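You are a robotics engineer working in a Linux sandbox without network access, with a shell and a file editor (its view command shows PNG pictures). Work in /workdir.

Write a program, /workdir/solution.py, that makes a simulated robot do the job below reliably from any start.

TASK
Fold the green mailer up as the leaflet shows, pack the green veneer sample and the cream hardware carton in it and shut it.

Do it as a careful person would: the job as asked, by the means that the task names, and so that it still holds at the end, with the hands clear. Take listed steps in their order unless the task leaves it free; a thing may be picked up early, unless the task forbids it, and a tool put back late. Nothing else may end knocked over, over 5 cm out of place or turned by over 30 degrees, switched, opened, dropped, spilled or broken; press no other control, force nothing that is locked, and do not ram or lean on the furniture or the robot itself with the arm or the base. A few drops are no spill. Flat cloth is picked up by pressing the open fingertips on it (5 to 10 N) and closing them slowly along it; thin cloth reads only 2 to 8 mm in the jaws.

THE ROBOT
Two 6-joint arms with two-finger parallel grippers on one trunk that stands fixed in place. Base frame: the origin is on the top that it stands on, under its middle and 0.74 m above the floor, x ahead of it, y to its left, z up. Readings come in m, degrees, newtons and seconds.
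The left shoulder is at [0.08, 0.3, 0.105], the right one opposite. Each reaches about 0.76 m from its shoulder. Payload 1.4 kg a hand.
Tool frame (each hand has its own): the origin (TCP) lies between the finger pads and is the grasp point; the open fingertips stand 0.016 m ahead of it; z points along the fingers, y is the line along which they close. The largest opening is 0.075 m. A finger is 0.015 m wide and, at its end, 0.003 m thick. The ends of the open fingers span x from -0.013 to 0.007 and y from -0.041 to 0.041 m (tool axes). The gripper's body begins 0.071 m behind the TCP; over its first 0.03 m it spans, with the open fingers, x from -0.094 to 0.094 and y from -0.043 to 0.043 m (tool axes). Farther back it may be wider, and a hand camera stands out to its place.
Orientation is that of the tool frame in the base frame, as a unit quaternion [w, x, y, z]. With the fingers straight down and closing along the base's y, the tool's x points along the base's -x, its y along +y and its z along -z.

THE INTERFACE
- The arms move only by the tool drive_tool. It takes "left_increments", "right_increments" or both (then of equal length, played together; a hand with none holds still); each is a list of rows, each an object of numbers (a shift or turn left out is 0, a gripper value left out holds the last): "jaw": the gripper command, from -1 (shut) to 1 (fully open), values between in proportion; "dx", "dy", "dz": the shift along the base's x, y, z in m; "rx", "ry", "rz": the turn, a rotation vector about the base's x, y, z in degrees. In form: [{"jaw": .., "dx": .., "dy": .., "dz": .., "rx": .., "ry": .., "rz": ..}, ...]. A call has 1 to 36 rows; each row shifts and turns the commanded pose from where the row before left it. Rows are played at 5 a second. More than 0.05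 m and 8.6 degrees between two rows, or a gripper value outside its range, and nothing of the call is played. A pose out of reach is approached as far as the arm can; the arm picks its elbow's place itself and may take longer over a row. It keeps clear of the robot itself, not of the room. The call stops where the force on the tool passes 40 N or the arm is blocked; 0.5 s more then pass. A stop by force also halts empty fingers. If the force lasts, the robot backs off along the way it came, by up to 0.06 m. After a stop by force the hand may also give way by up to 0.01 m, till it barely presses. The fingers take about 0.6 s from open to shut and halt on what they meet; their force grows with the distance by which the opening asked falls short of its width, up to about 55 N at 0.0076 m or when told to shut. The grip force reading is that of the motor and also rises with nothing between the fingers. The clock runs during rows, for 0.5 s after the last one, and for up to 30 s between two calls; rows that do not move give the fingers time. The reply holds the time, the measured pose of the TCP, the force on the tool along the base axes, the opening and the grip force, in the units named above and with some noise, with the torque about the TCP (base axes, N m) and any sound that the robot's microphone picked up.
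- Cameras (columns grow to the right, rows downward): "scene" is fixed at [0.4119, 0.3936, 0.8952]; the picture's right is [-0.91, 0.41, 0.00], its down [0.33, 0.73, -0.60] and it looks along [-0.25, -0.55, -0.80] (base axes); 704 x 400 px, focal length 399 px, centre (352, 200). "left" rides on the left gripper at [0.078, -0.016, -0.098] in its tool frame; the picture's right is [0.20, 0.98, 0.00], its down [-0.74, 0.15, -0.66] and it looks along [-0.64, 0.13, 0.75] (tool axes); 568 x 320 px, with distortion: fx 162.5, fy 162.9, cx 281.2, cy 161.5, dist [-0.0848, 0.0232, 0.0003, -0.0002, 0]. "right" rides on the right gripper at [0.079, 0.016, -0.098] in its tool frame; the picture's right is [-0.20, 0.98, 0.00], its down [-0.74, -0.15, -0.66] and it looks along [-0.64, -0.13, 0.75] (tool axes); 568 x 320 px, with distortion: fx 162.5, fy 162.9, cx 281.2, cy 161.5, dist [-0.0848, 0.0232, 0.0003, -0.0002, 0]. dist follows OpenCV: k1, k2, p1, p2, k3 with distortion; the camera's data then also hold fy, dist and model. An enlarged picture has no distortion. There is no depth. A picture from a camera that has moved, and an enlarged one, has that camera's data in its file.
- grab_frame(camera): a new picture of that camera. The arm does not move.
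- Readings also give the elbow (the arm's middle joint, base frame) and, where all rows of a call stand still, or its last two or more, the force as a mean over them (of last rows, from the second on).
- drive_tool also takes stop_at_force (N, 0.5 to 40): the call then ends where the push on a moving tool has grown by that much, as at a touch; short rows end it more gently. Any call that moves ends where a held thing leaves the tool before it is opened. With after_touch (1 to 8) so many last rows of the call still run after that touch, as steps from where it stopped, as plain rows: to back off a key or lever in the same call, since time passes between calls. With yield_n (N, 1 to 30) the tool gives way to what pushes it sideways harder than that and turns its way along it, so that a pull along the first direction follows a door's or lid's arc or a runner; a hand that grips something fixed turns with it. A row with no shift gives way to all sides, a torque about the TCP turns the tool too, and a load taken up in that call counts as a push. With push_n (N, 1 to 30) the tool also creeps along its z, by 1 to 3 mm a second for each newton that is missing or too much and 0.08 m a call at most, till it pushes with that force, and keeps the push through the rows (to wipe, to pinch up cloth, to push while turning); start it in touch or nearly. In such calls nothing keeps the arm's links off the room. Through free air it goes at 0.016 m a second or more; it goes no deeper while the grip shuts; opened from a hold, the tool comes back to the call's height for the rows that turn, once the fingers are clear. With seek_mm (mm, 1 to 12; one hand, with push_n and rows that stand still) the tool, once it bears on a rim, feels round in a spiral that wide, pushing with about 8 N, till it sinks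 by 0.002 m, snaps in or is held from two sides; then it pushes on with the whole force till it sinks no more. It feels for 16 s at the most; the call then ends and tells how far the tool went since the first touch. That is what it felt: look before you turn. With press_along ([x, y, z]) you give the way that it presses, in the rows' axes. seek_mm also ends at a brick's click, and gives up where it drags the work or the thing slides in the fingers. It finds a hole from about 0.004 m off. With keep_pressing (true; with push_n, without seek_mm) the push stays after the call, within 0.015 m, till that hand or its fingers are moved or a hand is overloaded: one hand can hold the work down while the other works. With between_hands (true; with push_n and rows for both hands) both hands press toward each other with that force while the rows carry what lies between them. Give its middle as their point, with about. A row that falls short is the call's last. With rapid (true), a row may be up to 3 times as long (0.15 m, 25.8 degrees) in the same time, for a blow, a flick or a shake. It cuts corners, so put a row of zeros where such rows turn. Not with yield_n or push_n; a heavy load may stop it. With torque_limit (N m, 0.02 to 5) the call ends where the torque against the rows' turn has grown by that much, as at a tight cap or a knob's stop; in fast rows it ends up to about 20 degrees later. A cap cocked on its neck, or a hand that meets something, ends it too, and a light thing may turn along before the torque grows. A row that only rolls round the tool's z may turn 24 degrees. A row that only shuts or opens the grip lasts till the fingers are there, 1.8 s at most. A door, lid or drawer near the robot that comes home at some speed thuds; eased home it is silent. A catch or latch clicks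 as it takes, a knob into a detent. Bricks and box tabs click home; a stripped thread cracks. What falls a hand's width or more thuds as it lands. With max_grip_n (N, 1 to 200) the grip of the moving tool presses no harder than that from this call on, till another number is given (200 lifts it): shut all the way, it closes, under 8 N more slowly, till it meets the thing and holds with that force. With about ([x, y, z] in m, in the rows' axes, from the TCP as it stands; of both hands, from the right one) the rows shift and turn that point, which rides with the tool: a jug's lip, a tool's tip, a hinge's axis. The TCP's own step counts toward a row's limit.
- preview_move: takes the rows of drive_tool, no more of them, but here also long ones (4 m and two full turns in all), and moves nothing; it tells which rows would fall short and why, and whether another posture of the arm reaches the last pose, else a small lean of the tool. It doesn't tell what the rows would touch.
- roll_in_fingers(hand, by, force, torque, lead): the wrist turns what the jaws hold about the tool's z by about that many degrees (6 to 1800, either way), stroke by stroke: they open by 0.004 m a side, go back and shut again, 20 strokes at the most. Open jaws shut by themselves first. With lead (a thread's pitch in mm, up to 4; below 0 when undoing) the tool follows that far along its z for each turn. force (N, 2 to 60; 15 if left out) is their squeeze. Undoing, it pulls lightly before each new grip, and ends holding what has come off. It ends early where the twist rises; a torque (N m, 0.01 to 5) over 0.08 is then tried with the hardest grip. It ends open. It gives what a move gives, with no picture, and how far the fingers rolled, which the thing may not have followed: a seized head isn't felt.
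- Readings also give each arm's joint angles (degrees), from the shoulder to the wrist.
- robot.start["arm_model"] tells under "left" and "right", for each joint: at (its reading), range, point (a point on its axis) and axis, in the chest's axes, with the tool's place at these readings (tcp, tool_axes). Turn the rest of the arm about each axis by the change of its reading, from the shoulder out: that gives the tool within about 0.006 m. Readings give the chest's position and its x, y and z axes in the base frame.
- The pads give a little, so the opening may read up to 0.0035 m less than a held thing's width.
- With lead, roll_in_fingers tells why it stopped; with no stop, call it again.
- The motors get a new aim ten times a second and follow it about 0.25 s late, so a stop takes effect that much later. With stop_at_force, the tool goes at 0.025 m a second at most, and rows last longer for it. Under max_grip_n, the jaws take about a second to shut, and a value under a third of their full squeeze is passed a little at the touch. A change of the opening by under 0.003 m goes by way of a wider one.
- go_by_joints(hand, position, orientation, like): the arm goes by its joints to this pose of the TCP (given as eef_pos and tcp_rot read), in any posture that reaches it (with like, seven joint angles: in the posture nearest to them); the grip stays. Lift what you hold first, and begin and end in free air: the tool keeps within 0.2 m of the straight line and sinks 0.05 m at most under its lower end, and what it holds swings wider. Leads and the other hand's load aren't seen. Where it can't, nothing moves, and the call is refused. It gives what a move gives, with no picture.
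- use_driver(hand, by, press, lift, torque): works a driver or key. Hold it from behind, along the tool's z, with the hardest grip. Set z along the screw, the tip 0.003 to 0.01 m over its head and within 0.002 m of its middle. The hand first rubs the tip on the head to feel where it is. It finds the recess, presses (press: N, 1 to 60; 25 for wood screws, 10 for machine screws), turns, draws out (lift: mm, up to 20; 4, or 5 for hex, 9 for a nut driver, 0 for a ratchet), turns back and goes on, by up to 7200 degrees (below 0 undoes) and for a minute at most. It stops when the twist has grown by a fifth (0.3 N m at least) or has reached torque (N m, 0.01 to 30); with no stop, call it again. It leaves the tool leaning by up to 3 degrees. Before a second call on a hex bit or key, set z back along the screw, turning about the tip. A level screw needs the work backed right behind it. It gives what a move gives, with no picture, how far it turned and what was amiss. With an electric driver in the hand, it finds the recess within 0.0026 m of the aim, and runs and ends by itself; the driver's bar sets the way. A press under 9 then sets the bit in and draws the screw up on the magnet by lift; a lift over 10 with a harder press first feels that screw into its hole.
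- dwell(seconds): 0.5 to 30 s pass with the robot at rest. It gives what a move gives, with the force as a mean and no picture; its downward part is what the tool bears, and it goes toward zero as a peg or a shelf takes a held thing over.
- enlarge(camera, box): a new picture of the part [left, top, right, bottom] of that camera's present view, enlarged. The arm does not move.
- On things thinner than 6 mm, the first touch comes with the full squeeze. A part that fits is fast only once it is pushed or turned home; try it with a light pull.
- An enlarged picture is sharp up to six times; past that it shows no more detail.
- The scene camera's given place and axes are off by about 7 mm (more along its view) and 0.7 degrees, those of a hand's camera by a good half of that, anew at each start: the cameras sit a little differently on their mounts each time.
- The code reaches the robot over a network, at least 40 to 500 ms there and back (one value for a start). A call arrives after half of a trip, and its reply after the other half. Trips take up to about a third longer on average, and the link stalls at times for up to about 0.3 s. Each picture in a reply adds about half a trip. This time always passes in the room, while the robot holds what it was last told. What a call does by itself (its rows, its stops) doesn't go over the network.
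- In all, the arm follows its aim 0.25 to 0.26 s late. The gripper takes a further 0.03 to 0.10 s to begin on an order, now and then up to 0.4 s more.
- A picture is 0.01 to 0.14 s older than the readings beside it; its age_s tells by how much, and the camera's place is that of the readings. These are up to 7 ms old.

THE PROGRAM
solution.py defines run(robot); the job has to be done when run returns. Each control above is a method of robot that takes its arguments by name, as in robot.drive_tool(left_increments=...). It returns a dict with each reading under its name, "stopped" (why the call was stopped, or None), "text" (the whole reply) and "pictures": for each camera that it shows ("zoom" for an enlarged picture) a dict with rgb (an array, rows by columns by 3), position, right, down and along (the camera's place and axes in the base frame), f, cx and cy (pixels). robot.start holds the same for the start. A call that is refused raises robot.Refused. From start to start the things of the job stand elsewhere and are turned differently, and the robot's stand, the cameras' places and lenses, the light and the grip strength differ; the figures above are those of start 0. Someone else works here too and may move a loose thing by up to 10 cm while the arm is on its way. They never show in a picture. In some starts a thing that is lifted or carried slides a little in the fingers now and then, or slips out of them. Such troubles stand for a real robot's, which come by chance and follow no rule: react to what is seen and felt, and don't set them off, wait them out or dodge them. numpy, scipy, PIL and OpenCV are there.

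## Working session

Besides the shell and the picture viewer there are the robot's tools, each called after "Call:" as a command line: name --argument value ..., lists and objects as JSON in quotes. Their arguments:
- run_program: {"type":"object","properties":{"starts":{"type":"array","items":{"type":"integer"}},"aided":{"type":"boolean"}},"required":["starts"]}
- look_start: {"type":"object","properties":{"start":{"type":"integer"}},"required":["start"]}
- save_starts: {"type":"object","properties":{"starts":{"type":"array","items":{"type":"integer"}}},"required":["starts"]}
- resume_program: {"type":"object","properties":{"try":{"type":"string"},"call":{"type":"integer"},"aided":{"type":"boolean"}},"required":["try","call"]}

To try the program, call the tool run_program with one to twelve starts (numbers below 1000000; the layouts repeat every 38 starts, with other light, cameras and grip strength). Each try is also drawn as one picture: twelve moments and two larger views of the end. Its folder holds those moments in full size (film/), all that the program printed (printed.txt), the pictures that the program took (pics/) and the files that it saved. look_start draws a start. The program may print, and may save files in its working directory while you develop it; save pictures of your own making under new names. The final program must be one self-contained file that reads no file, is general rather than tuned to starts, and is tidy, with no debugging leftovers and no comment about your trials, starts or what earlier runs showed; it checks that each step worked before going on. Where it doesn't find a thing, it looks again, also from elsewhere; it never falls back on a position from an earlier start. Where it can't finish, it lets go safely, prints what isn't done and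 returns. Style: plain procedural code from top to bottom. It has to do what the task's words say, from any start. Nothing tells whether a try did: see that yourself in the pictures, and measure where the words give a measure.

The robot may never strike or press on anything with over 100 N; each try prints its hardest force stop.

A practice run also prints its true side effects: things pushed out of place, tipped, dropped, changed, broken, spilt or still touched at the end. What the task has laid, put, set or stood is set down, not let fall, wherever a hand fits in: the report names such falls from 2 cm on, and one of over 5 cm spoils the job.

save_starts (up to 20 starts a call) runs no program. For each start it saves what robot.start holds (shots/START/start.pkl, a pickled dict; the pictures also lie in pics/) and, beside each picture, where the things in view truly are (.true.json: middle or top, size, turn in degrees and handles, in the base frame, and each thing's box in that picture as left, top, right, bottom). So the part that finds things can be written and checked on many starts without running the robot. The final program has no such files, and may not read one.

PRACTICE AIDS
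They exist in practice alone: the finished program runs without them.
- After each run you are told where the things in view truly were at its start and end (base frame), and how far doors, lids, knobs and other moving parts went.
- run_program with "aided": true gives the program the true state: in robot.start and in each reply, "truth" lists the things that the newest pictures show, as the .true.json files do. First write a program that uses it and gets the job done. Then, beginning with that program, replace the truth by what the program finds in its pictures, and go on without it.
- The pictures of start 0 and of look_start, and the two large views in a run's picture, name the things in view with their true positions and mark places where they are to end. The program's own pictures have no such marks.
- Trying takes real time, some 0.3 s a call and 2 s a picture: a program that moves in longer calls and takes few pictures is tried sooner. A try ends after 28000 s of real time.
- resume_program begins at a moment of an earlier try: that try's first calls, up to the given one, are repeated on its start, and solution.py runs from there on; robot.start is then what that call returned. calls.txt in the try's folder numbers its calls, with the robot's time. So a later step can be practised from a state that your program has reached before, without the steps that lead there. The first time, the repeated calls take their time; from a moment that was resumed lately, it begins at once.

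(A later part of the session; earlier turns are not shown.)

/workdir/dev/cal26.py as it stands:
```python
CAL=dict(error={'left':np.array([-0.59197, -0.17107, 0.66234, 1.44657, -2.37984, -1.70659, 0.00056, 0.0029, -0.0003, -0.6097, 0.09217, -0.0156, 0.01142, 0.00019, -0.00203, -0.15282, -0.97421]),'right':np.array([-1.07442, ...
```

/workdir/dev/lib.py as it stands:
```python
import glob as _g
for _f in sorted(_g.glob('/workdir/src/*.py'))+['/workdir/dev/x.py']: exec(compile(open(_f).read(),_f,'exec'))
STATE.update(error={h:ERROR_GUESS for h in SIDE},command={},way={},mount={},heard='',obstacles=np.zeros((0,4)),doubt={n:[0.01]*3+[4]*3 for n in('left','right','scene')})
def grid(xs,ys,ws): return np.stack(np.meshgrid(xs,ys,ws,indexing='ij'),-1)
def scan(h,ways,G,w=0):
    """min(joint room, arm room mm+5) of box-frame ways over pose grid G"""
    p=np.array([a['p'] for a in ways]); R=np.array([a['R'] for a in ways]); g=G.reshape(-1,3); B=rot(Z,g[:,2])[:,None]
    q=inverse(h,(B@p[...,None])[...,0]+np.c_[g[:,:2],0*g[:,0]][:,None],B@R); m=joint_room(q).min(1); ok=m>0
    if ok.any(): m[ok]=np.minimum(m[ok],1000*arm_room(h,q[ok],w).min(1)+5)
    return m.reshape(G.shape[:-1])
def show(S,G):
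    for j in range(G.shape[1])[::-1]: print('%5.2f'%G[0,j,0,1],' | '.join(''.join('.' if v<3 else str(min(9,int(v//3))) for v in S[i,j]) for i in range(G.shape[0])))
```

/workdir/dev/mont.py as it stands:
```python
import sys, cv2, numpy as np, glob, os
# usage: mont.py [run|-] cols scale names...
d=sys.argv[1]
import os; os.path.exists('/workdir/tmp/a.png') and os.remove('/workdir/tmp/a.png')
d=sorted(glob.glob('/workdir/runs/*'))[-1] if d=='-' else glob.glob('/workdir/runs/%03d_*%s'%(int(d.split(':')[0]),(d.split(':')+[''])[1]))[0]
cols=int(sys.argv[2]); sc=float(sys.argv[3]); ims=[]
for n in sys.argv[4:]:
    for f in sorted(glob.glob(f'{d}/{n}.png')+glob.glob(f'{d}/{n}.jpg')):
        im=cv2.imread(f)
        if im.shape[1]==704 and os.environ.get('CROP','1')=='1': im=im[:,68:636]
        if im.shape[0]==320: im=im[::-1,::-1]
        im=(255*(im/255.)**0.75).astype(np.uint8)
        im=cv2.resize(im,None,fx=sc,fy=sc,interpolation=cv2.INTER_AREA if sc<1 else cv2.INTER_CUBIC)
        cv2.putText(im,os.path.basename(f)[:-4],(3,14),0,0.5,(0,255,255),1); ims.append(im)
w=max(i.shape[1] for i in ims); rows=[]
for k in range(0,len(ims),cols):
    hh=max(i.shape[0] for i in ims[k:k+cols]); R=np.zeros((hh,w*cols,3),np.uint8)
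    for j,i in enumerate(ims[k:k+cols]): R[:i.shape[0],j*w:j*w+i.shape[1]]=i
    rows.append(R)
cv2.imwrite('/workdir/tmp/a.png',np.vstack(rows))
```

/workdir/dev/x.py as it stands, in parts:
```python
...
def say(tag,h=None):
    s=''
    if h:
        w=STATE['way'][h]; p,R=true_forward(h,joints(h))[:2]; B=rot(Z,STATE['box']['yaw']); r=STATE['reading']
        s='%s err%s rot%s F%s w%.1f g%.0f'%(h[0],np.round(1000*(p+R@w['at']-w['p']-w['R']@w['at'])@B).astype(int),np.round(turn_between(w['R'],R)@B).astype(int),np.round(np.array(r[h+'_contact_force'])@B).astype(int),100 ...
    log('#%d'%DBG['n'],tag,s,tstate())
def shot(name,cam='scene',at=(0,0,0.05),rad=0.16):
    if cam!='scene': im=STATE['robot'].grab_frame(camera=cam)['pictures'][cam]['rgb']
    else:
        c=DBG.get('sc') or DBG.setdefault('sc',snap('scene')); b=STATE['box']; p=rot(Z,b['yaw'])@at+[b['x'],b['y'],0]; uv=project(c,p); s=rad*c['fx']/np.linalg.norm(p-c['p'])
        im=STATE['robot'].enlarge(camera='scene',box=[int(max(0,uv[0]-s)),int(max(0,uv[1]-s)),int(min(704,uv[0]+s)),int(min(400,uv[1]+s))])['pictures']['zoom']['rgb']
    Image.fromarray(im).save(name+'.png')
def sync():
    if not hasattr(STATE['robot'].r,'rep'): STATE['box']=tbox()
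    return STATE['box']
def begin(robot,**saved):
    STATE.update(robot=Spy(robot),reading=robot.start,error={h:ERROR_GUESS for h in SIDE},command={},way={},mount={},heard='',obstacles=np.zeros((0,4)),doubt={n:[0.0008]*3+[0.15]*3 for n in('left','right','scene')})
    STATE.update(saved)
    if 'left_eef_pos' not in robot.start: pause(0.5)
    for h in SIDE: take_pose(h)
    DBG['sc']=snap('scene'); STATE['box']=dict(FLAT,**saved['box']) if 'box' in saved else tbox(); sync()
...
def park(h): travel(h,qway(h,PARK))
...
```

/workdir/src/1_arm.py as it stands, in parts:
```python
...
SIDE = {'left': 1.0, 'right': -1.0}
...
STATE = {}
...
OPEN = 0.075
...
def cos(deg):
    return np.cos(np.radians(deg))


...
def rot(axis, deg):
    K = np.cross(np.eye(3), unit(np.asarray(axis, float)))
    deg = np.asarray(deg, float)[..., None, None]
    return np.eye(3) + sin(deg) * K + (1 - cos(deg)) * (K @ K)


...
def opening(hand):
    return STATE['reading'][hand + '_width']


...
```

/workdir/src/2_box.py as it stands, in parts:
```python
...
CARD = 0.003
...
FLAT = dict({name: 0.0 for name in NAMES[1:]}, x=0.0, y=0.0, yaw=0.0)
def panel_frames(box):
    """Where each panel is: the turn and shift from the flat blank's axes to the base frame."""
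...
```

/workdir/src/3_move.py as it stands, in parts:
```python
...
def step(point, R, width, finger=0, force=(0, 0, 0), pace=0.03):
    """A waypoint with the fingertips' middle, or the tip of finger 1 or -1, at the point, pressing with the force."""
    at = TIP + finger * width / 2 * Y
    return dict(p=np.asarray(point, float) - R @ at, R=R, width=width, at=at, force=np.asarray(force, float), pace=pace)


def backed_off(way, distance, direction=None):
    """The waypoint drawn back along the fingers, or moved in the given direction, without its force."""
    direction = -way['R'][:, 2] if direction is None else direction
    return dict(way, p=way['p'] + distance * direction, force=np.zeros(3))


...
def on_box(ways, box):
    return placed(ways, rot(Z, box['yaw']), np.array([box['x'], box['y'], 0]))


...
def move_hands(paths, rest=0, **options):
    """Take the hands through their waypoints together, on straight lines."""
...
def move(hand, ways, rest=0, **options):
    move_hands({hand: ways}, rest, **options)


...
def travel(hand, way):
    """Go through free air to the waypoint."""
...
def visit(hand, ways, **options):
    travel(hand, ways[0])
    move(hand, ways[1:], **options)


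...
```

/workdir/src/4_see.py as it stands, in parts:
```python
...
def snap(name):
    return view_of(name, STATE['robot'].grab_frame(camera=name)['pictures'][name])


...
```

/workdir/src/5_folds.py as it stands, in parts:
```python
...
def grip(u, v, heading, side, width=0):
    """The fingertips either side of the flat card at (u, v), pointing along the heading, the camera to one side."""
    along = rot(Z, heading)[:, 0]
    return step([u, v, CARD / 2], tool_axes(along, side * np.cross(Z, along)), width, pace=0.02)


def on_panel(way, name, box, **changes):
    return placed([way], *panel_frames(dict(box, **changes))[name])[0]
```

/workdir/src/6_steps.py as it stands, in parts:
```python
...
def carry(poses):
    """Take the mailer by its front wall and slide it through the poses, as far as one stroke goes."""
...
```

View /workdir/tmp/a.png

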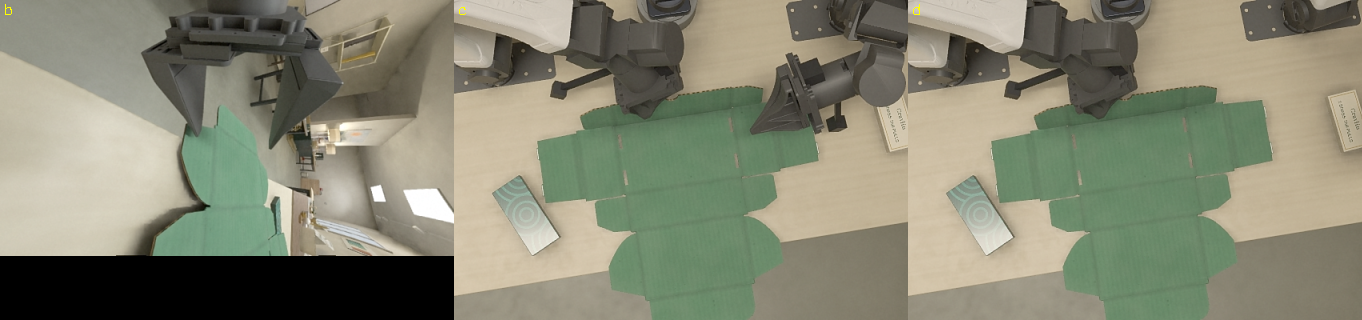

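```bash
cd /workdir && cat > dev/x2.py <<'EOF'
def main(robot):
    begin(robot,**CAL,box=dict(x=.27,y=-.016,yaw=-87,front=65))
    box=sync(); H=lambda t,z=0,w=0:dict(backed_off(on_panel(grip(0.03,-0.078,112,-1),'front',box,front=t),z,Z),width=w)
    visit('right',[backed_off(H(78,0,0.06),0.06),H(78,0,0.06),H(70),H(70),H(70)]); box=dict(box,x=.25,y=-.02,yaw=-90)
    W=lambda t,w,a=-17:on_panel(grip(-0.105,0.175,a,-1),'wing-',box,back=t,**{'wing-':w})
    U,V=rot(Z,box['yaw']).T[:2]; g=backed_off(W(0,28),1,0.038*Z-0.015*V); pre=dict(backed_off(W(0,30,0),1,-0.08*U+0.04*Z-0.015*V),width=OPEN)
    travel('left',pre)
    for z in (0.12,0.145,0.17):
        move('right',[H(52,z)],rest=3); shot('a',rad=0.25); say('lifted','right')
        move('left',[dict(g,width=OPEN)]); shot('b','left')
        move('left',[g],rest=2); say('gripped','left')
        if opening('left')>0.001: break
        move('left',[dict(g,width=OPEN),pre])
    for t,f in ((24,80),(50,90),(75,90),(100,75),(120,65),(128,65),(70,65)):
        move_hands({'left':[W(t,28-28*t/125)],'right':[H(f)]}); snap('scene'); say(t,'left')
        if t==120: shot('c',rad=0.25)
    g=dict(W(65,8),width=0.06); move('left',[g,g,backed_off(g,0.06)]); sync(); park('left'); shot('d',rad=0.25); say('done')
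EOF
./mo 26 dev/cal26.py dev/x2.py
```

```text
mock: sim 59 s, 24 calls, cpu 1.8 s
```

Call:
resume_program --try "023_start26" --call 38 --aided true

```text
start 26: the program ran to its end; ended at 156 s after 27 calls; force stops 0; side effects: sample box front is still touched; picture: runs/025_start26/film.png
truly, at the start (base frame, m): green mailer middle [0.246, -0.018, 0.002], turned 49.0 degrees; green veneer sample middle [0.312, -0.277, 0.008], turned -155.0 degrees; green mailer inside top [0.243, -0.016, 0.003], turned 49.0 degrees; cream hardware carton middle [0.254, 0.339, 0.009], turned 5.0 degrees; green mailer right inner wall middle [0.373, 0.131, 0.002], turned to 0.0 degrees (shut 90.0, open 0.0); green mailer right wall top middle [0.352, 0.105, 0.002], turned to 0.0 degrees (shut 90.0, open 0.0); green mailer left front ear middle [0.233, -0.165, 0.002], turned to -0.0 degrees (shut 90.0, open 0.0); green mailer right back ear middle [0.259, 0.128, 0.002], turned to 0.0 degrees (shut 90.0, open 0.0); green mailer right outer wall middle [0.33, 0.08, 0.002], turned to -0.0 degrees (shut 90.0, open 0.0); green mailer front wall middle [0.312, -0.075, 0.002], turned to 0.0 degrees (shut 90.0, open 0.0); green mailer right lid wing middle [0.186, 0.177, 0.002], turned to 0.0 degrees (shut 90.0, open 0.0); green mailer right front ear middle [0.389, 0.017, 0.002], turned to -0.0 degrees (shut 90.0, open 0.0); green mailer left outer wall middle [0.162, -0.116, 0.002], turned to -0.0 degrees (shut 90.0, open 0.0); green mailer left wall top middle [0.14, -0.142, 0.002], turned to 0.0 degrees (shut 90.0, open 0.0); green mailer left inner wall middle [0.118, -0.167, 0.002], turned to 0.0 degrees (shut 90.0, open 0.0); green mailer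 back wall middle [0.18, 0.038, 0.002], turned to -0.0 degrees (shut 90.0, open 0.0)
truly, at the end (base frame, m): green mailer middle [0.239, -0.02, 0.004], turned -89.0 degrees; green veneer sample middle [0.312, -0.277, 0.008], turned -155.0 degrees; green mailer inside top [0.243, -0.02, 0.005], turned -89.0 degrees; cream hardware carton middle [0.254, 0.339, 0.009], turned 5.0 degrees; green mailer front wall middle [0.171, -0.021, 0.033], turned to 64.4 degrees (shut 90.0, open 0.0); green mailer right front ear middle [0.173, -0.141, 0.032], turned to -0.3 degrees (shut 90.0, open 0.0); green mailer right outer wall middle [0.241, -0.149, 0.004], turned to 0.3 degrees (shut 90.0, open 0.0); green mailer right wall top middle [0.242, -0.183, 0.004], turned to -0.1 degrees (shut 90.0, open 0.0); green mailer left front ear middle [0.169, 0.098, 0.032], turned to -0.5 degrees (shut 90.0, open 0.0); green mailer back wall middle [0.326, -0.019, 0.004], turned to 6.1 degrees (shut 90.0, open 0.0); green mailer right inner wall middle [0.242, -0.217, 0.004], turned to -0.1 degrees (shut 90.0, open 0.0); green mailer right back ear middle [0.327, -0.139, 0.004], turned to 0.3 degrees (shut 90.0, open 0.0); green mailer left outer wall middle [0.238, 0.109, 0.004], turned to 0.6 degrees (shut 90.0, open 0.0); green mailer left wall top middle [0.237, 0.142, 0.004], turned to -0.0 degrees (shut 90.0, open 0.0); green mailer left back ear middle [0.323, 0.101, 0.004], turned to 0.1 degrees (shut 90.0, open 0.0); green mailer lid middle [0.393, -0.018, 0.047], turned to 44.1 degrees (shut 90.0, open 0.0)
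truly, parts that move: green mailer right inner wall turns from 90 (shut) to 0 (open) degrees: 0 at the start, -0.1 to 0 on the way, -0.1 at the end; green mailer right wall top turns from 90 (shut) to 0 (open) degrees: 0 at the start, -0.1 to 0 on the way, -0.1 at the end; green mailer left front ear turns from 90 (shut) to 0 (open) degrees: -0 at the start, -0.5 to -0 on the way, -0.5 at the end; green mailer right back ear turns from 90 (shut) to 0 (open) degrees: 0 at the start, 0 to 0.3 on the way, 0.3 at the end; green mailer right outer wall turns from 90 (shut) to 0 (open) degrees: -0 at the start, -0 to 0.4 on the way, 0.3 at the end; green mailer front wall turns from 90 (shut) to 0 (open) degrees: 0 at the start, 0 to 106.3 on the way, 64.4 at the end; green mailer right lid wing turns from 90 (shut) to 0 (open) degrees: 0 at the start, 0 to 0.1 on the way, 0.1 at the end; green mailer right front ear turns from 90 (shut) to 0 (open) degrees: -0 at the start, -0.4 to -0 on the way, -0.3 at the end
```

```bash
cd /workdir && ./lg; python3 dev/mont.py - 3 0.8 b c d
```

```text
== 025_start26
#6 lifted r err[2 -1 -6] rot[-1 0 0] F[-1 1 -1] w2.0 g60 M241,-21,-90 tilt17 F=37 B=4
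#9 gripped l err[1 -2 8] rot[-3 0 1] F[-1 0 1] w2.4 g32 M237,-21,-90 tilt27 F=26 B=11 L=12 w-=27
#11 24 l err[0 3 0] rot[-1 0 1] F[1 2 0] w2.4 g33 M243,-19,-90 tilt1 F=82 L=9 w-=22
#13 50 l err[-1 5 6] rot[-1 -1 1] F[0 2 2] w2.4 g33 M238,-20,-90 tilt9 F=102 B=18 L=20 w-=17
#15 75 l err[-1 14 9] rot[2 -1 2] F[-1 3 1] w2.4 g32 M235,-20,-90 tilt14 F=106 B=20 L=44 w-=13
#17 100 l err[-3 20 17] rot[5 -1 2] F[0 5 2] w2.4 g32 M229,-22,-89 tilt20 F=98 L=67 w-=8
#19 120 l err[-2 27 30] rot[9 -2 4] F[-3 4 2] w2.4 g33 M226,-20,-88 tilt24 F=93 L=86 o-=2 w-=6
#22 128 l err[-2 28 37] rot[9 -3 5] F[-2 5 3] w2.4 g33 M224,-20,-88 tilt27 F=96 B=22 L=91
#24 70 l err[-4 9 -4] rot[3 1 1] F[-1 1 0] w2.4 g32 M234,-22,-89 tilt12 F=80 B=12 L=50 w-=14
#27 done M239,-20,-89 tilt2 F=64 B=6 L=44 w-=11
```

View /workdir/tmp/a.png

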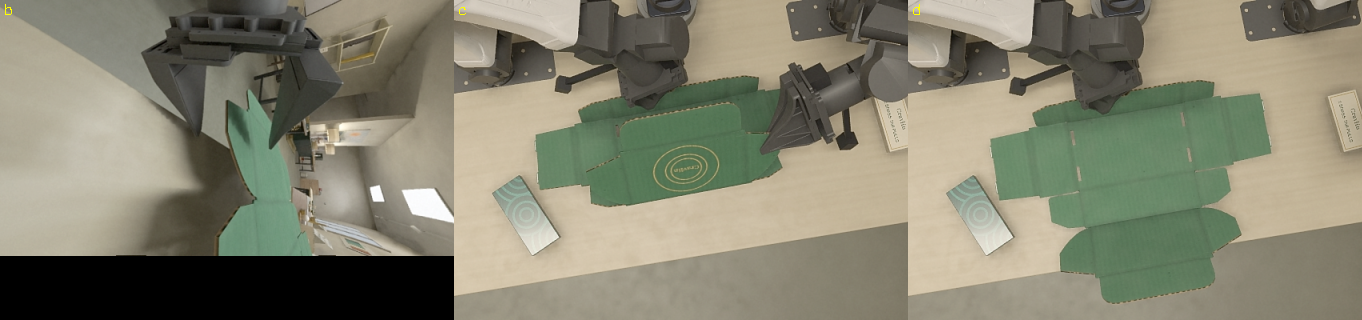

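```bash
cd /workdir
cat > dev/x2b.py <<'EOF'
def main(robot):
    begin(robot,**CAL,box=dict(x=.25,y=-.02,yaw=-90,front=65))
    box=dict(FLAT,x=.25,y=-.02,yaw=-90); H=lambda t,z=0,w=0:dict(backed_off(on_panel(grip(0.03,-0.078,112,-1),'front',box,front=t),z,Z),width=w)
    W=lambda t,w,F=0,lid=0:on_panel(dict(grip(-0.105,0.17,-17,-1),force=-F*Y),'wing-',box,back=t,lid=lid,**{'wing-':w})
    V=rot(Z,box['yaw'])[:,1]
    if hasattr(robot,'rep'): travel('right',H(52,.12)); travel('left',backed_off(W(0,28),.038,Z))
    for h in SIDE: STATE['way'][h]['width']=0
    for t,f,F in ((24,90,5),(50,100,7),(75,95,7),(100,75,7),(118,65,7),(126,65,7),(70,65,2)):
        move_hands({'left':[W(t,28-28*t/125,F)],'right':[dict(H(f),force=F*cos(t)*V*0.7-3*Z)]}); snap('scene'); say(t,'left')
        if t==118: shot('c',rad=0.25)
    g=dict(W(65,8),width=0.06); move('left',[g,g,backed_off(g,0.06)]); sync(); park('left'); shot('d',rad=0.25); say('done')
EOF
./mo 26 dev/cal26.py dev/x2b.py
```

```text
mock: sim 36 s, 11 calls, cpu 0.4 s
```

Call:
resume_program --try "025_start26" --call 47 --aided true

```text
start 26: the program ran to its end; ended at 159 s after 21 calls; force stops 0; side effects: sample box front is still touched; picture: runs/026_start26/film.png
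truly, at the start (base frame, m): green mailer middle [0.246, -0.018, 0.002], turned 49.0 degrees; green veneer sample middle [0.312, -0.277, 0.008], turned -155.0 degrees; green mailer inside top [0.243, -0.016, 0.003], turned 49.0 degrees; cream hardware carton middle [0.254, 0.339, 0.009], turned 5.0 degrees; green mailer right inner wall middle [0.373, 0.131, 0.002], turned to 0.0 degrees (shut 90.0, open 0.0); green mailer right wall top middle [0.352, 0.105, 0.002], turned to 0.0 degrees (shut 90.0, open 0.0); green mailer left front ear middle [0.233, -0.165, 0.002], turned to -0.0 degrees (shut 90.0, open 0.0); green mailer right back ear middle [0.259, 0.128, 0.002], turned to 0.0 degrees (shut 90.0, open 0.0); green mailer right outer wall middle [0.33, 0.08, 0.002], turned to -0.0 degrees (shut 90.0, open 0.0); green mailer front wall middle [0.312, -0.075, 0.002], turned to 0.0 degrees (shut 90.0, open 0.0); green mailer right lid wing middle [0.186, 0.177, 0.002], turned to 0.0 degrees (shut 90.0, open 0.0); green mailer right front ear middle [0.389, 0.017, 0.002], turned to -0.0 degrees (shut 90.0, open 0.0); green mailer left outer wall middle [0.162, -0.116, 0.002], turned to -0.0 degrees (shut 90.0, open 0.0); green mailer left wall top middle [0.14, -0.142, 0.002], turned to 0.0 degrees (shut 90.0, open 0.0); green mailer left inner wall middle [0.118, -0.167, 0.002], turned to 0.0 degrees (shut 90.0, open 0.0); green mailer back wall middle [0.18, 0.038, 0.002], turned to -0.0 degrees (shut 90.0, open 0.0)
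truly, at the end (base frame, m): green mailer middle [0.239, -0.025, 0.004], turned -89.0 degrees; green veneer sample middle [0.312, -0.277, 0.008], turned -155.0 degrees; green mailer inside top [0.243, -0.025, 0.005], turned -89.0 degrees; cream hardware carton middle [0.254, 0.339, 0.009], turned 5.0 degrees; green mailer front wall middle [0.171, -0.026, 0.032], turned to 65.3 degrees (shut 90.0, open 0.0); green mailer right front ear middle [0.173, -0.146, 0.033], turned to -0.3 degrees (shut 90.0, open 0.0); green mailer right outer wall middle [0.241, -0.154, 0.006], turned to 0.6 degrees (shut 90.0, open 0.0); green mailer right wall top middle [0.242, -0.188, 0.007], turned to -0.1 degrees (shut 90.0, open 0.0); green mailer left front ear middle [0.169, 0.094, 0.03], turned to -0.5 degrees (shut 90.0, open 0.0); green mailer back wall middle [0.326, -0.024, 0.008], turned to 10.1 degrees (shut 90.0, open 0.0); green mailer right inner wall middle [0.243, -0.221, 0.008], turned to -0.1 degrees (shut 90.0, open 0.0); green mailer right back ear middle [0.327, -0.143, 0.009], turned to 0.3 degrees (shut 90.0, open 0.0); green mailer left outer wall middle [0.237, 0.104, 0.002], turned to 0.9 degrees (shut 90.0, open 0.0); green mailer left wall top middle [0.237, 0.138, 0.003], turned to 0.0 degrees (shut 90.0, open 0.0); green mailer lid middle [0.383, -0.022, 0.061], turned to 51.9 degrees (shut 90.0, open 0.0); green mailer left back ear middle [0.323, 0.096, 0.006], turned to 0.1 degrees (shut 90.0, open 0.0)
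truly, parts that move: green mailer right inner wall turns from 90 (shut) to 0 (open) degrees: 0 at the start, -0.1 to 0 on the way, -0.1 at the end; green mailer right wall top turns from 90 (shut) to 0 (open) degrees: 0 at the start, -0.1 to 0 on the way, -0.1 at the end; green mailer left front ear turns from 90 (shut) to 0 (open) degrees: -0 at the start, -0.5 to -0 on the way, -0.5 at the end; green mailer right back ear turns from 90 (shut) to 0 (open) degrees: 0 at the start, 0 to 0.3 on the way, 0.3 at the end; green mailer right outer wall turns from 90 (shut) to 0 (open) degrees: -0 at the start, -0 to 0.7 on the way, 0.6 at the end; green mailer front wall turns from 90 (shut) to 0 (open) degrees: 0 at the start, 0 to 98 on the way, 65.3 at the end; green mailer right lid wing turns from 90 (shut) to 0 (open) degrees: 0 at the start, 0 to 0.1 on the way, 0.1 at the end; green mailer right front ear turns from 90 (shut) to 0 (open) degrees: -0 at the start, -0.4 to -0 on the way, -0.3 at the end
```

```bash
cd /workdir && ./lg; python3 dev/mont.py - 3 0.8 c d
```

```text
== 026_start26
#5 24 l err[0 1 -9] rot[-1 1 1] F[0 6 1] w2.0 g60 M240,-20,-90 tilt5 F=87 B=15 L=12 w-=24
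#7 50 l err[-7 5 -19] rot[0 2 2] F[0 6 2] w2.0 g60 M239,-18,-89 tilt4 F=98 B=22 L=32 w-=19
#9 75 l err[-12 10 -25] rot[0 4 4] F[-1 5 1] w2.0 g60 M229,-16,-87 tilt3 F=96 B=25 L=54 w-=14
#11 100 l err[-13 15 -24] rot[1 3 6] F[-2 3 1] w2.0 g60 M216,-17,-86 tilt1 F=83 L=76 w-=7
#13 118 l err[-17 25 -19] rot[3 3 8] F[-1 3 1] w2.0 g60 M213,-13,-85 tilt2 F=74 L=96 w-=3
#16 126 l err[-18 29 -16] rot[4 2 8] F[0 3 2] w2.0 g61 M212,-12,-84 tilt2 L=104 w-=1
#18 70 l err[-7 8 -20] rot[3 3 2] F[-1 0 0] w2.0 g60 M231,-21,-88 tilt4 B=14 L=57 w-=14
#21 done M239,-25,-89 tilt1 F=65 B=10 L=52 w-=12
```

```bash
cd /workdir
python3 - <<'EOF'
s=open('dev/x2b.py').read()
a=s.index("    for t,f,F in"); b=s.index("        if t==118")
s=s[:a]+"""    move_hands({'left':[W(18,25)],'right':[H(68)]}); say('down','left')
    P=on_box([step([0.03,-0.025,CARD+0.002],on_panel(grip(0,0,112,-1),'front',FLAT,front=65)['R'],0,force=-16*Z,pace=0.01)],box)[0]
    move('right',[H(68,0,0.025),H(68,0,0.025),backed_off(H(68,0,0.025),0.06),backed_off(P,0.08),backed_off(P,0.01),P],rest=2); say('press','right')
    for t in (45,70,95,118,124,70):
        move('left',[W(t,28-28*t/125,1.2*(t!=70),-3)]); snap('scene'); say(t,'left')
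"""+s[b:]
s=s.replace("force=-F*Y","force=F*Z")
open('dev/x2b.py','w').write(s)
EOF
./mo 26 dev/cal26.py dev/x2b.py
```

```text
mock: sim 29 s, 12 calls, cpu 0.5 s
```

Call:
resume_program --try "025_start26" --call 47 --aided true

```text
start 26: the program ran to its end; ended at 163 s after 21 calls; force stops 0; side effects: sample box is still touched; picture: runs/027_start26/film.png
truly, at the start (base frame, m): green mailer middle [0.246, -0.018, 0.002], turned 49.0 degrees; green veneer sample middle [0.312, -0.277, 0.008], turned -155.0 degrees; green mailer inside top [0.243, -0.016, 0.003], turned 49.0 degrees; cream hardware carton middle [0.254, 0.339, 0.009], turned 5.0 degrees; green mailer right inner wall middle [0.373, 0.131, 0.002], turned to 0.0 degrees (shut 90.0, open 0.0); green mailer right wall top middle [0.352, 0.105, 0.002], turned to 0.0 degrees (shut 90.0, open 0.0); green mailer left front ear middle [0.233, -0.165, 0.002], turned to -0.0 degrees (shut 90.0, open 0.0); green mailer right back ear middle [0.259, 0.128, 0.002], turned to 0.0 degrees (shut 90.0, open 0.0); green mailer right outer wall middle [0.33, 0.08, 0.002], turned to -0.0 degrees (shut 90.0, open 0.0); green mailer front wall middle [0.312, -0.075, 0.002], turned to 0.0 degrees (shut 90.0, open 0.0); green mailer right lid wing middle [0.186, 0.177, 0.002], turned to 0.0 degrees (shut 90.0, open 0.0); green mailer right front ear middle [0.389, 0.017, 0.002], turned to -0.0 degrees (shut 90.0, open 0.0); green mailer left outer wall middle [0.162, -0.116, 0.002], turned to -0.0 degrees (shut 90.0, open 0.0); green mailer left wall top middle [0.14, -0.142, 0.002], turned to 0.0 degrees (shut 90.0, open 0.0); green mailer left inner wall middle [0.118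, -0.167, 0.002], turned to 0.0 degrees (shut 90.0, open 0.0); green mailer back wall middle [0.18, 0.038, 0.002], turned to -0.0 degrees (shut 90.0, open 0.0)
truly, at the end (base frame, m): green mailer middle [0.244, -0.02, 0.002], turned -93.0 degrees; green veneer sample middle [0.312, -0.277, 0.008], turned -155.0 degrees; green mailer inside top [0.248, -0.02, 0.003], turned -93.0 degrees; cream hardware carton middle [0.254, 0.339, 0.009], turned 5.0 degrees; green mailer front wall middle [0.172, -0.016, 0.028], turned to 59.6 degrees (shut 90.0, open 0.0); green mailer right front ear middle [0.166, -0.135, 0.027], turned to -0.3 degrees (shut 90.0, open 0.0); green mailer right outer wall middle [0.237, -0.148, 0.002], turned to 0.2 degrees (shut 90.0, open 0.0); green mailer right wall top middle [0.235, -0.182, 0.002], turned to -0.1 degrees (shut 90.0, open 0.0); green mailer back wall middle [0.322, -0.024, 0.022], turned to 42.9 degrees (shut 90.0, open 0.0); green mailer right back ear middle [0.315, -0.143, 0.021], turned to 0.3 degrees (shut 90.0, open 0.0); green mailer right inner wall middle [0.233, -0.215, 0.002], turned to -0.1 degrees (shut 90.0, open 0.0); green mailer left front ear middle [0.179, 0.104, 0.027], turned to -0.5 degrees (shut 90.0, open 0.0); green mailer lid middle [0.372, -0.027, 0.091], turned to 16.8 degrees (shut 90.0, open 0.0); green mailer left outer wall middle [0.251, 0.109, 0.002], turned to 0.0 degrees (shut 90.0, open 0.0); green mailer right lid wing middle [0.367, -0.136, 0.091], turned to 0.1 degrees (shut 90.0, open 0.0); green mailer left back ear middle [0.328, 0.096, 0.021], turned to 0.1 degrees (shut 90.0, open 0.0)
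truly, parts that move: green mailer right inner wall turns from 90 (shut) to 0 (open) degrees: 0 at the start, -0.1 to 0 on the way, -0.1 at the end; green mailer right wall top turns from 90 (shut) to 0 (open) degrees: 0 at the start, -0.1 to 0 on the way, -0.1 at the end; green mailer left front ear turns from 90 (shut) to 0 (open) degrees: -0 at the start, -0.5 to -0 on the way, -0.5 at the end; green mailer right back ear turns from 90 (shut) to 0 (open) degrees: 0 at the start, 0 to 0.3 on the way, 0.3 at the end; green mailer right outer wall turns from 90 (shut) to 0 (open) degrees: -0 at the start, -0 to 0.7 on the way, 0.2 at the end; green mailer front wall turns from 90 (shut) to 0 (open) degrees: 0 at the start, 0 to 64.2 on the way, 59.6 at the end; green mailer right lid wing turns from 90 (shut) to 0 (open) degrees: 0 at the start, 0 to 0.1 on the way, 0.1 at the end; green mailer right front ear turns from 90 (shut) to 0 (open) degrees: -0 at the start, -0.4 to -0 on the way, -0.3 at the end
```

```bash
cd /workdir && ./lg; python3 dev/mont.py - 3 0.8 c d
```

```text
== 027_start26
#4 down l err[0 4 -5] rot[1 0 0] F[0 2 0] w2.4 g33 M242,-18,-91 tilt5 F=64 B=12 L=10 w-=24
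#5 press r err[13 -11 -2] rot[-2 -3 1] F[2 -3 20] w0.0 g46 M240,-17,-91 F=60 B=10 L=8
#7 45 l err[0 6 -4] rot[2 0 1] F[0 3 0] w2.4 g32 M240,-17,-91 B=30 L=14 w-=20
#9 70 l err[-2 9 -1] rot[3 -1 1] F[1 2 2] w2.4 g32 M240,-17,-91 B=50 L=19 w-=15
#11 95 l err[-3 9 5] rot[4 -1 1] F[-3 2 4] w2.4 g33 M240,-17,-91 B=72 L=24 w-=10
#13 118 l err[-2 14 9] rot[6 -2 2] F[-8 0 5] w2.4 g32 M242,-19,-92 B=87 L=34 w-=7
#16 124 l err[-3 14 9] rot[6 -2 2] F[-9 -1 4] w2.4 g32 M243,-19,-93 B=93 L=35
#18 70 l err[2 10 0] rot[7 0 0] F[0 0 2] w2.4 g32 M243,-20,-93 B=51 L=24 w-=15
#21 done M244,-20,-93 B=43 L=17 w-=12
```

```bash
cd /workdir && python3 - <<'EOF'
s=open('dev/x2b.py').read()
a=s.index("    for t in (45"); 
s=s[:a]+"""    def W2(t,lid,w,F):
        way=W(t,w,0,lid); R,o=panel_frames(dict(box,back=t))['back']; return dict(way,force=F*R[:,2],at=(o+R@[-0.105,0.1,0]-way['p'])@way['R'])
    for t,lid,w,F in ((45,-6,20,2.5),(70,-14,15,3.5),(95,-22,10,4),(118,-30,8,4.5),(126,-38,8,5),(68,-4,12,0)):
        move('left',[W2(t,lid,w,F)]); snap('scene'); say(t,'left')
        if t==126: shot('c',rad=0.25)
    g=dict(W(65,8),width=0.06); move('left',[g,g,backed_off(g,0.06)]); sync(); park('left'); shot('d',rad=0.25); say('done')
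"""
s=s.replace("backed_off(P,0.01),P]","backed_off(P,0.018,Z),backed_off(P,0.002,Z),P]")
open('dev/x2b.py','w').write(s)
EOF
./mo 26 dev/cal26.py dev/x2b.py
```

```text
mock: sim 27 s, 12 calls, cpu 0.4 s
```

Call:
resume_program --try "025_start26" --call 47 --aided true

```text
start 26: the program ran to its end; ended at 161 s after 21 calls; force stops 0; side effects: sample box is still touched; picture: runs/028_start26/film.png
truly, at the start (base frame, m): green mailer middle [0.246, -0.018, 0.002], turned 49.0 degrees; green veneer sample middle [0.312, -0.277, 0.008], turned -155.0 degrees; green mailer inside top [0.243, -0.016, 0.003], turned 49.0 degrees; cream hardware carton middle [0.254, 0.339, 0.009], turned 5.0 degrees; green mailer right inner wall middle [0.373, 0.131, 0.002], turned to 0.0 degrees (shut 90.0, open 0.0); green mailer right wall top middle [0.352, 0.105, 0.002], turned to 0.0 degrees (shut 90.0, open 0.0); green mailer left front ear middle [0.233, -0.165, 0.002], turned to -0.0 degrees (shut 90.0, open 0.0); green mailer right back ear middle [0.259, 0.128, 0.002], turned to 0.0 degrees (shut 90.0, open 0.0); green mailer right outer wall middle [0.33, 0.08, 0.002], turned to -0.0 degrees (shut 90.0, open 0.0); green mailer front wall middle [0.312, -0.075, 0.002], turned to 0.0 degrees (shut 90.0, open 0.0); green mailer right lid wing middle [0.186, 0.177, 0.002], turned to 0.0 degrees (shut 90.0, open 0.0); green mailer right front ear middle [0.389, 0.017, 0.002], turned to -0.0 degrees (shut 90.0, open 0.0); green mailer left outer wall middle [0.162, -0.116, 0.002], turned to -0.0 degrees (shut 90.0, open 0.0); green mailer left wall top middle [0.14, -0.142, 0.002], turned to 0.0 degrees (shut 90.0, open 0.0); green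 mailer left inner wall middle [0.118, -0.167, 0.002], turned to 0.0 degrees (shut 90.0, open 0.0); green mailer back wall middle [0.18, 0.038, 0.002], turned to -0.0 degrees (shut 90.0, open 0.0)
truly, at the end (base frame, m): green mailer middle [0.24, -0.018, 0.002], turned -91.0 degrees; green veneer sample middle [0.312, -0.277, 0.008], turned -155.0 degrees; green mailer inside top [0.244, -0.018, 0.003], turned -91.0 degrees; cream hardware carton middle [0.254, 0.339, 0.009], turned 5.0 degrees; green mailer front wall middle [0.168, -0.017, 0.028], turned to 59.6 degrees (shut 90.0, open 0.0); green mailer right outer wall middle [0.238, -0.147, 0.002], turned to 0.2 degrees (shut 90.0, open 0.0); green mailer right front ear middle [0.167, -0.137, 0.027], turned to -0.3 degrees (shut 90.0, open 0.0); green mailer back wall middle [0.32, -0.019, 0.021], turned to 39.6 degrees (shut 90.0, open 0.0); green mailer right wall top middle [0.237, -0.181, 0.002], turned to -0.1 degrees (shut 90.0, open 0.0); green mailer right back ear middle [0.317, -0.139, 0.02], turned to 0.3 degrees (shut 90.0, open 0.0); green mailer right inner wall middle [0.237, -0.214, 0.002], turned to -0.1 degrees (shut 90.0, open 0.0); green mailer left front ear middle [0.17, 0.103, 0.027], turned to -0.5 degrees (shut 90.0, open 0.0); green mailer left outer wall middle [0.242, 0.111, 0.002], turned to 0.0 degrees (shut 90.0, open 0.0); green mailer lid middle [0.384, -0.02, 0.077], turned to 2.2 degrees (shut 90.0, open 0.0); green mailer right lid wing middle [0.383, -0.13, 0.078], turned to 0.1 degrees (shut 90.0, open 0.0); green mailer left back ear middle [0.321, 0.101, 0.02], turned to 0.1 degrees (shut 90.0, open 0.0)
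truly, parts that move: green mailer right inner wall turns from 90 (shut) to 0 (open) degrees: 0 at the start, -0.1 to 0 on the way, -0.1 at the end; green mailer right wall top turns from 90 (shut) to 0 (open) degrees: 0 at the start, -0.1 to 0 on the way, -0.1 at the end; green mailer left front ear turns from 90 (shut) to 0 (open) degrees: -0 at the start, -0.5 to -0 on the way, -0.5 at the end; green mailer right back ear turns from 90 (shut) to 0 (open) degrees: 0 at the start, 0 to 0.3 on the way, 0.3 at the end; green mailer right outer wall turns from 90 (shut) to 0 (open) degrees: -0 at the start, -0 to 0.8 on the way, 0.2 at the end; green mailer front wall turns from 90 (shut) to 0 (open) degrees: 0 at the start, 0 to 64.4 on the way, 59.6 at the end; green mailer right lid wing turns from 90 (shut) to 0 (open) degrees: 0 at the start, 0 to 0.1 on the way, 0.1 at the end; green mailer right front ear turns from 90 (shut) to 0 (open) degrees: -0 at the start, -0.4 to -0 on the way, -0.3 at the end
```

```bash
cd /workdir && ./lg; python3 dev/mont.py - 3 0.8 c d
```

```text
== 028_start26
#4 down l err[1 4 -5] rot[1 0 0] F[0 2 0] w2.4 g33 M242,-19,-91 tilt5 F=64 B=12 L=10 w-=24
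#5 press r err[7 -6 0] rot[-1 -1 1] F[0 0 17] w0.0 g46 M241,-18,-91 F=60 B=10 L=8
#7 45 l err[1 6 -4] rot[1 0 1] F[0 6 0] w2.4 g33 M240,-18,-91 B=32 w-=21
#9 70 l err[0 9 0] rot[2 -1 1] F[-3 5 3] w2.4 g32 M240,-18,-91 B=52 w-=17
#11 95 l err[-1 13 6] rot[4 -1 1] F[-2 4 5] w2.4 g32 M240,-18,-91 B=71 w-=12
#13 118 l err[0 19 15] rot[5 -2 2] F[-6 2 11] w2.4 g32 M240,-18,-91 B=85 L=9
#15 126 l err[0 21 16] rot[6 -2 2] F[-9 3 11] w2.4 g32 M240,-18,-91 B=88
#18 68 l err[-1 8 0] rot[3 -1 1] F[-2 0 3] w2.4 g33 M240,-18,-91 B=53 L=13
#21 done M240,-18,-91 B=40 L=2
```

```bash
cd /workdir && python3 dev/mont.py - 3 1.3 c; cat > tmp/q.py <<'EOF'
exec(open('/workdir/dev/lib.py').read()); exec(open('/workdir/dev/cal26.py').read()); STATE.update(CAL)
for n,c,p,r,T in pickle.load(open('runs/028_start26/pics.pkl','rb')): print(n,np.round(r['left_joint angles']),r['left_contact_force'],r['left_moment'],r['right_contact_force'])
EOF
python3 tmp/q.py
```

```text
1 [10. 50.  0. 71. 76. 29. -8.] [0.3, 0.3, 0.4] [-0.1, 0.23, 0.09] [-0.2, -0.5, -1.1]
7 [ 11.  19.   0. 108.  30.  30. -13.] [5.7, 0.2, 0.2] [-0.1, 0.01, 0.19] [-1.1, -0.3, 17.8]
9 [ 12.   3.   0. 124.  17.  28. -18.] [5.2, 2.6, 3.0] [0.15, -0.06, 0.01] [-0.5, -0.7, 17.4]
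11 [ 13. -12.   0. 138.   6.  28. -25.] [4.0, 1.6, 4.8] [0.1, -0.17, 0.13] [0.2, -0.3, 16.5]
13 [ 16. -28.   0. 152.  -6.  32. -28.] [1.9, 6.3, 10.8] [0.09, -0.15, 0.1] [-0.3, 0.7, 17.3]
15 [ 16. -29.   0. 154.  -7.  32. -28.] [2.8, 9.1, 11.3] [0.19, -0.1, 0.12] [-0.9, -1.0, 17.4]
16 [ 16. -29.   0. 154.  -7.  32. -28.] [2.8, 9.1, 11.3] [0.19, -0.1, 0.12] [-0.9, -1.0, 17.4]
18 [ 12.  -0.   0. 128.  12.  27. -23.] [-0.3, 1.9, 2.6] [-0.32, 0.16, 0.15] [-2.3, -0.5, 17.4]
21 [ -8. -20.   0. 106.  67.  92.  -1.] [0.0, -0.5, 0.0] [0.02, 0.02, -0.03] [-0.2, 0.6, 16.6]
```

View /workdir/tmp/a.png

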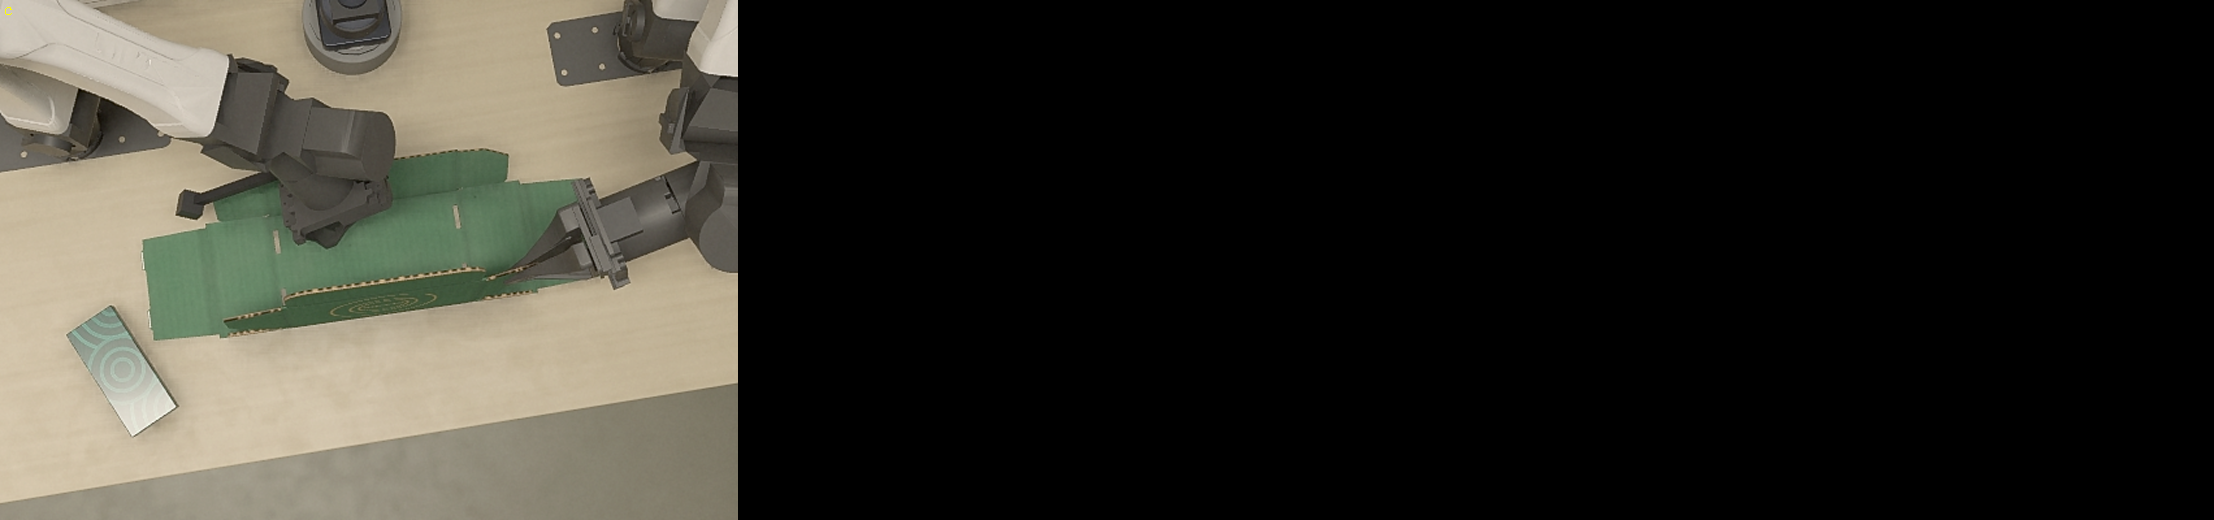

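```bash
cd /workdir && sed -i 's/^w=max(i.shape\[1\] for i in ims); rows=\[\]/cols=min(cols,len(ims)); w=max(i.shape[1] for i in ims); rows=[]/' dev/mont.py && python3 - <<'EOF'
s=open('dev/x2b.py').read()
a=s.index("    def W2"); 
s=s[:a]+"""    snap('scene'); b=sync(); box=dict(box,x=b['x'],y=b['y'],yaw=b['yaw'])
    def W2(t,w,F,wd=0.03):
        R=grip(0,0,-17,-1)['R']; return on_panel(step([-0.1,0.173,0],R,wd,-np.sign(R[2,1]),F*Z,0.02),'wing-',box,back=t,**{'wing-':w})
    for t,w,F in ((20,25,0),(45,20,1.5),(70,12,1.5),(95,5,1.5),(118,0,1.5),(126,0,2),(134,0,2),(60,5,0)):
        move('left',[W2(t,w,F)]); snap('scene'); say(t,'left')
        if t==134: shot('c',rad=0.25)
    g=W2(52,5,0,0.06); move('left',[g,g,backed_off(g,0.06)]); sync(); park('left'); shot('d',rad=0.25); say('done')
"""
open('dev/x2b.py','w').write(s)
EOF
./mo 26 dev/cal26.py dev/x2b.py
```

```text
mock: sim 22 s, 10 calls, cpu 0.1 s
  File "/workdir/solution.py", line 815, in play
    _play(tracks,**o)
  File "/workdir/solution.py", line 326, in play
    raise Trouble('the %s arm cannot reach a pose' % hand)
Trouble: the left arm cannot reach a pose
@ tight left row 1 of 2 [ 31. -54. 173.  -8.  43. -50.] ["move('left',[W2(t,w,F)]); snap('scene'); say(t,'le"]
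@ tight left row 1 of 2 [ 38. -64. 180. -10.  51. -53.] ["move('left',[W2(t,w,F)]); snap('scene'); say(t,'le"]
```

Call:
resume_program --try "025_start26" --call 47 --aided true

```text
start 26: the program ran to its end; ended at 156 s after 17 calls; force stops 0; side effects: sample box is still touched; sample box left dust is still touched; sample box flap is still touched; picture: runs/029_start26/film.png
truly, at the start (base frame, m): green mailer middle [0.246, -0.018, 0.002], turned 49.0 degrees; green veneer sample middle [0.312, -0.277, 0.008], turned -155.0 degrees; green mailer inside top [0.243, -0.016, 0.003], turned 49.0 degrees; cream hardware carton middle [0.254, 0.339, 0.009], turned 5.0 degrees; green mailer right inner wall middle [0.373, 0.131, 0.002], turned to 0.0 degrees (shut 90.0, open 0.0); green mailer right wall top middle [0.352, 0.105, 0.002], turned to 0.0 degrees (shut 90.0, open 0.0); green mailer left front ear middle [0.233, -0.165, 0.002], turned to -0.0 degrees (shut 90.0, open 0.0); green mailer right back ear middle [0.259, 0.128, 0.002], turned to 0.0 degrees (shut 90.0, open 0.0); green mailer right outer wall middle [0.33, 0.08, 0.002], turned to -0.0 degrees (shut 90.0, open 0.0); green mailer front wall middle [0.312, -0.075, 0.002], turned to 0.0 degrees (shut 90.0, open 0.0); green mailer right lid wing middle [0.186, 0.177, 0.002], turned to 0.0 degrees (shut 90.0, open 0.0); green mailer right front ear middle [0.389, 0.017, 0.002], turned to -0.0 degrees (shut 90.0, open 0.0); green mailer left outer wall middle [0.162, -0.116, 0.002], turned to -0.0 degrees (shut 90.0, open 0.0); green mailer left wall top middle [0.14, -0.142, 0.002], turned to 0.0 degrees (shut 90.0, open 0.0); green mailer left inner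 wall middle [0.118, -0.167, 0.002], turned to 0.0 degrees (shut 90.0, open 0.0); green mailer back wall middle [0.18, 0.038, 0.002], turned to -0.0 degrees (shut 90.0, open 0.0)
truly, at the end (base frame, m): green mailer middle [0.24, -0.018, 0.002], turned -91.0 degrees; green veneer sample middle [0.312, -0.277, 0.008], turned -155.0 degrees; green mailer inside top [0.244, -0.018, 0.003], turned -91.0 degrees; cream hardware carton middle [0.254, 0.339, 0.009], turned 5.0 degrees; green mailer left lid wing middle [0.241, 0.091, 0.103], turned to 18.9 degrees (shut 90.0, open 0.0); green mailer front wall middle [0.169, -0.016, 0.028], turned to 59.6 degrees (shut 90.0, open 0.0); green mailer back wall middle [0.284, -0.019, 0.029], turned to 114.9 degrees (shut 90.0, open 0.0); green mailer left back ear middle [0.287, 0.101, 0.028], turned to 0.1 degrees (shut 90.0, open 0.0); green mailer left outer wall middle [0.243, 0.111, 0.002], turned to 0.0 degrees (shut 90.0, open 0.0); green mailer left front ear middle [0.172, 0.104, 0.027], turned to -0.5 degrees (shut 90.0, open 0.0); green mailer right outer wall middle [0.237, -0.147, 0.002], turned to 0.2 degrees (shut 90.0, open 0.0); green mailer right front ear middle [0.166, -0.136, 0.027], turned to -0.3 degrees (shut 90.0, open 0.0); green mailer left wall top middle [0.244, 0.145, 0.002], turned to 0.0 degrees (shut 90.0, open 0.0); green mailer lid middle [0.246, -0.018, 0.106], turned to 2.7 degrees (shut 90.0, open 0.0); green mailer right back ear middle [0.282, -0.138, 0.028], turned to 0.3 degrees (shut 90.0, open 0.0); green mailer right lid wing middle [0.243, -0.127, 0.106], turned to 0.1 degrees (shut 90.0, open 0.0)
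truly, parts that move: green mailer right inner wall turns from 90 (shut) to 0 (open) degrees: 0 at the start, -0.1 to 0 on the way, -0.1 at the end; green mailer right wall top turns from 90 (shut) to 0 (open) degrees: 0 at the start, -0.1 to 0 on the way, -0.1 at the end; green mailer left front ear turns from 90 (shut) to 0 (open) degrees: -0 at the start, -0.5 to -0 on the way, -0.5 at the end; green mailer right back ear turns from 90 (shut) to 0 (open) degrees: 0 at the start, 0 to 0.3 on the way, 0.3 at the end; green mailer right outer wall turns from 90 (shut) to 0 (open) degrees: -0 at the start, -0 to 0.7 on the way, 0.2 at the end; green mailer front wall turns from 90 (shut) to 0 (open) degrees: 0 at the start, 0 to 64.2 on the way, 59.6 at the end; green mailer right lid wing turns from 90 (shut) to 0 (open) degrees: 0 at the start, 0 to 0.1 on the way, 0.1 at the end; green mailer right front ear turns from 90 (shut) to 0 (open) degrees: -0 at the start, -0.4 to -0 on the way, -0.3 at the end
```

```bash
cd /workdir && ./lg; python3 dev/mont.py - 3 0.8 c d
```

```text
== 029_start26
#4 down l err[0 4 -5] rot[1 0 0] F[0 2 0] w2.4 g33 M242,-18,-91 tilt5 F=64 B=12 L=10 w-=24
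#5 press r err[6 -6 0] rot[-1 -1 1] F[0 -1 17] w0.0 g46 M240,-18,-91 F=60 B=10 L=8
#8 20 l err[-6 4 -14] rot[2 2 0] F[-1 2 0] w30.4 g1 M240,-18,-91 L=4 w-=22
#10 45 l err[-4 7 -8] rot[2 1 1] F[0 3 -1] w30.4 g1 M240,-18,-91 B=29 L=11 w-=27
#12 70 l err[-5 11 -5] rot[4 1 2] F[-1 3 1] w30.4 g1 M240,-18,-91 B=52
#14 95 l err[-4 9 -4] rot[3 0 2] F[-1 2 2] w30.4 g1 M240,-18,-91 B=79 L=9 w-=22
#16 118 l err[-3 5 -5] rot[3 -1 1] F[-1 2 2] w30.4 g1 M240,-18,-91 B=107 L=7 w-=18
@ tight left row 1 of 2 [31. -54. 173. -8. 43. -50.] ["move('left',[W2(t,w,F)]); snap('scene'); say(t,'le"]
 ! 17 left hand out of reach, approached as far as the arm can: row 2 (row 2: joint 3 at its end (1 is at the shoulder); short by 0.004 m and 1.0 degrees) | the right forearm leant on something, up to 6 N
in(robot)
 File "solution.py", line 831, in main
 move('left',[W2(t,w,F)]); snap('scene'); say(t,'left')
 File "solution.py", line 359, in move
 move_hands({hand: ways}, rest, **options)
 File "solution.py", line 353, in move_hands
 play({hand: (postures(hand, ways), [way['width'] for way in ways]) for hand, ways in fine.items()}, **options)
 File "solution.py", line 815, in play
 _play(tracks,**o)
 File "solution.py", line 337, in play
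 raise Trouble('a move was cut short (%s)' % (reply['stopped'] or 'out of reach'))
<run_path>.Trouble: a move was cut short (out of reach)
Traceback (most recent call last):
  File "/workdir/dev/mont.py", line 15, in <module>
    cols=min(cols,len(ims)); w=max(i.shape[1] for i in ims); rows=[]
                               ~~~^^^^^^^^^^^^^^^^^^^^^^^^^
ValueError: max() iterable argument is empty
```

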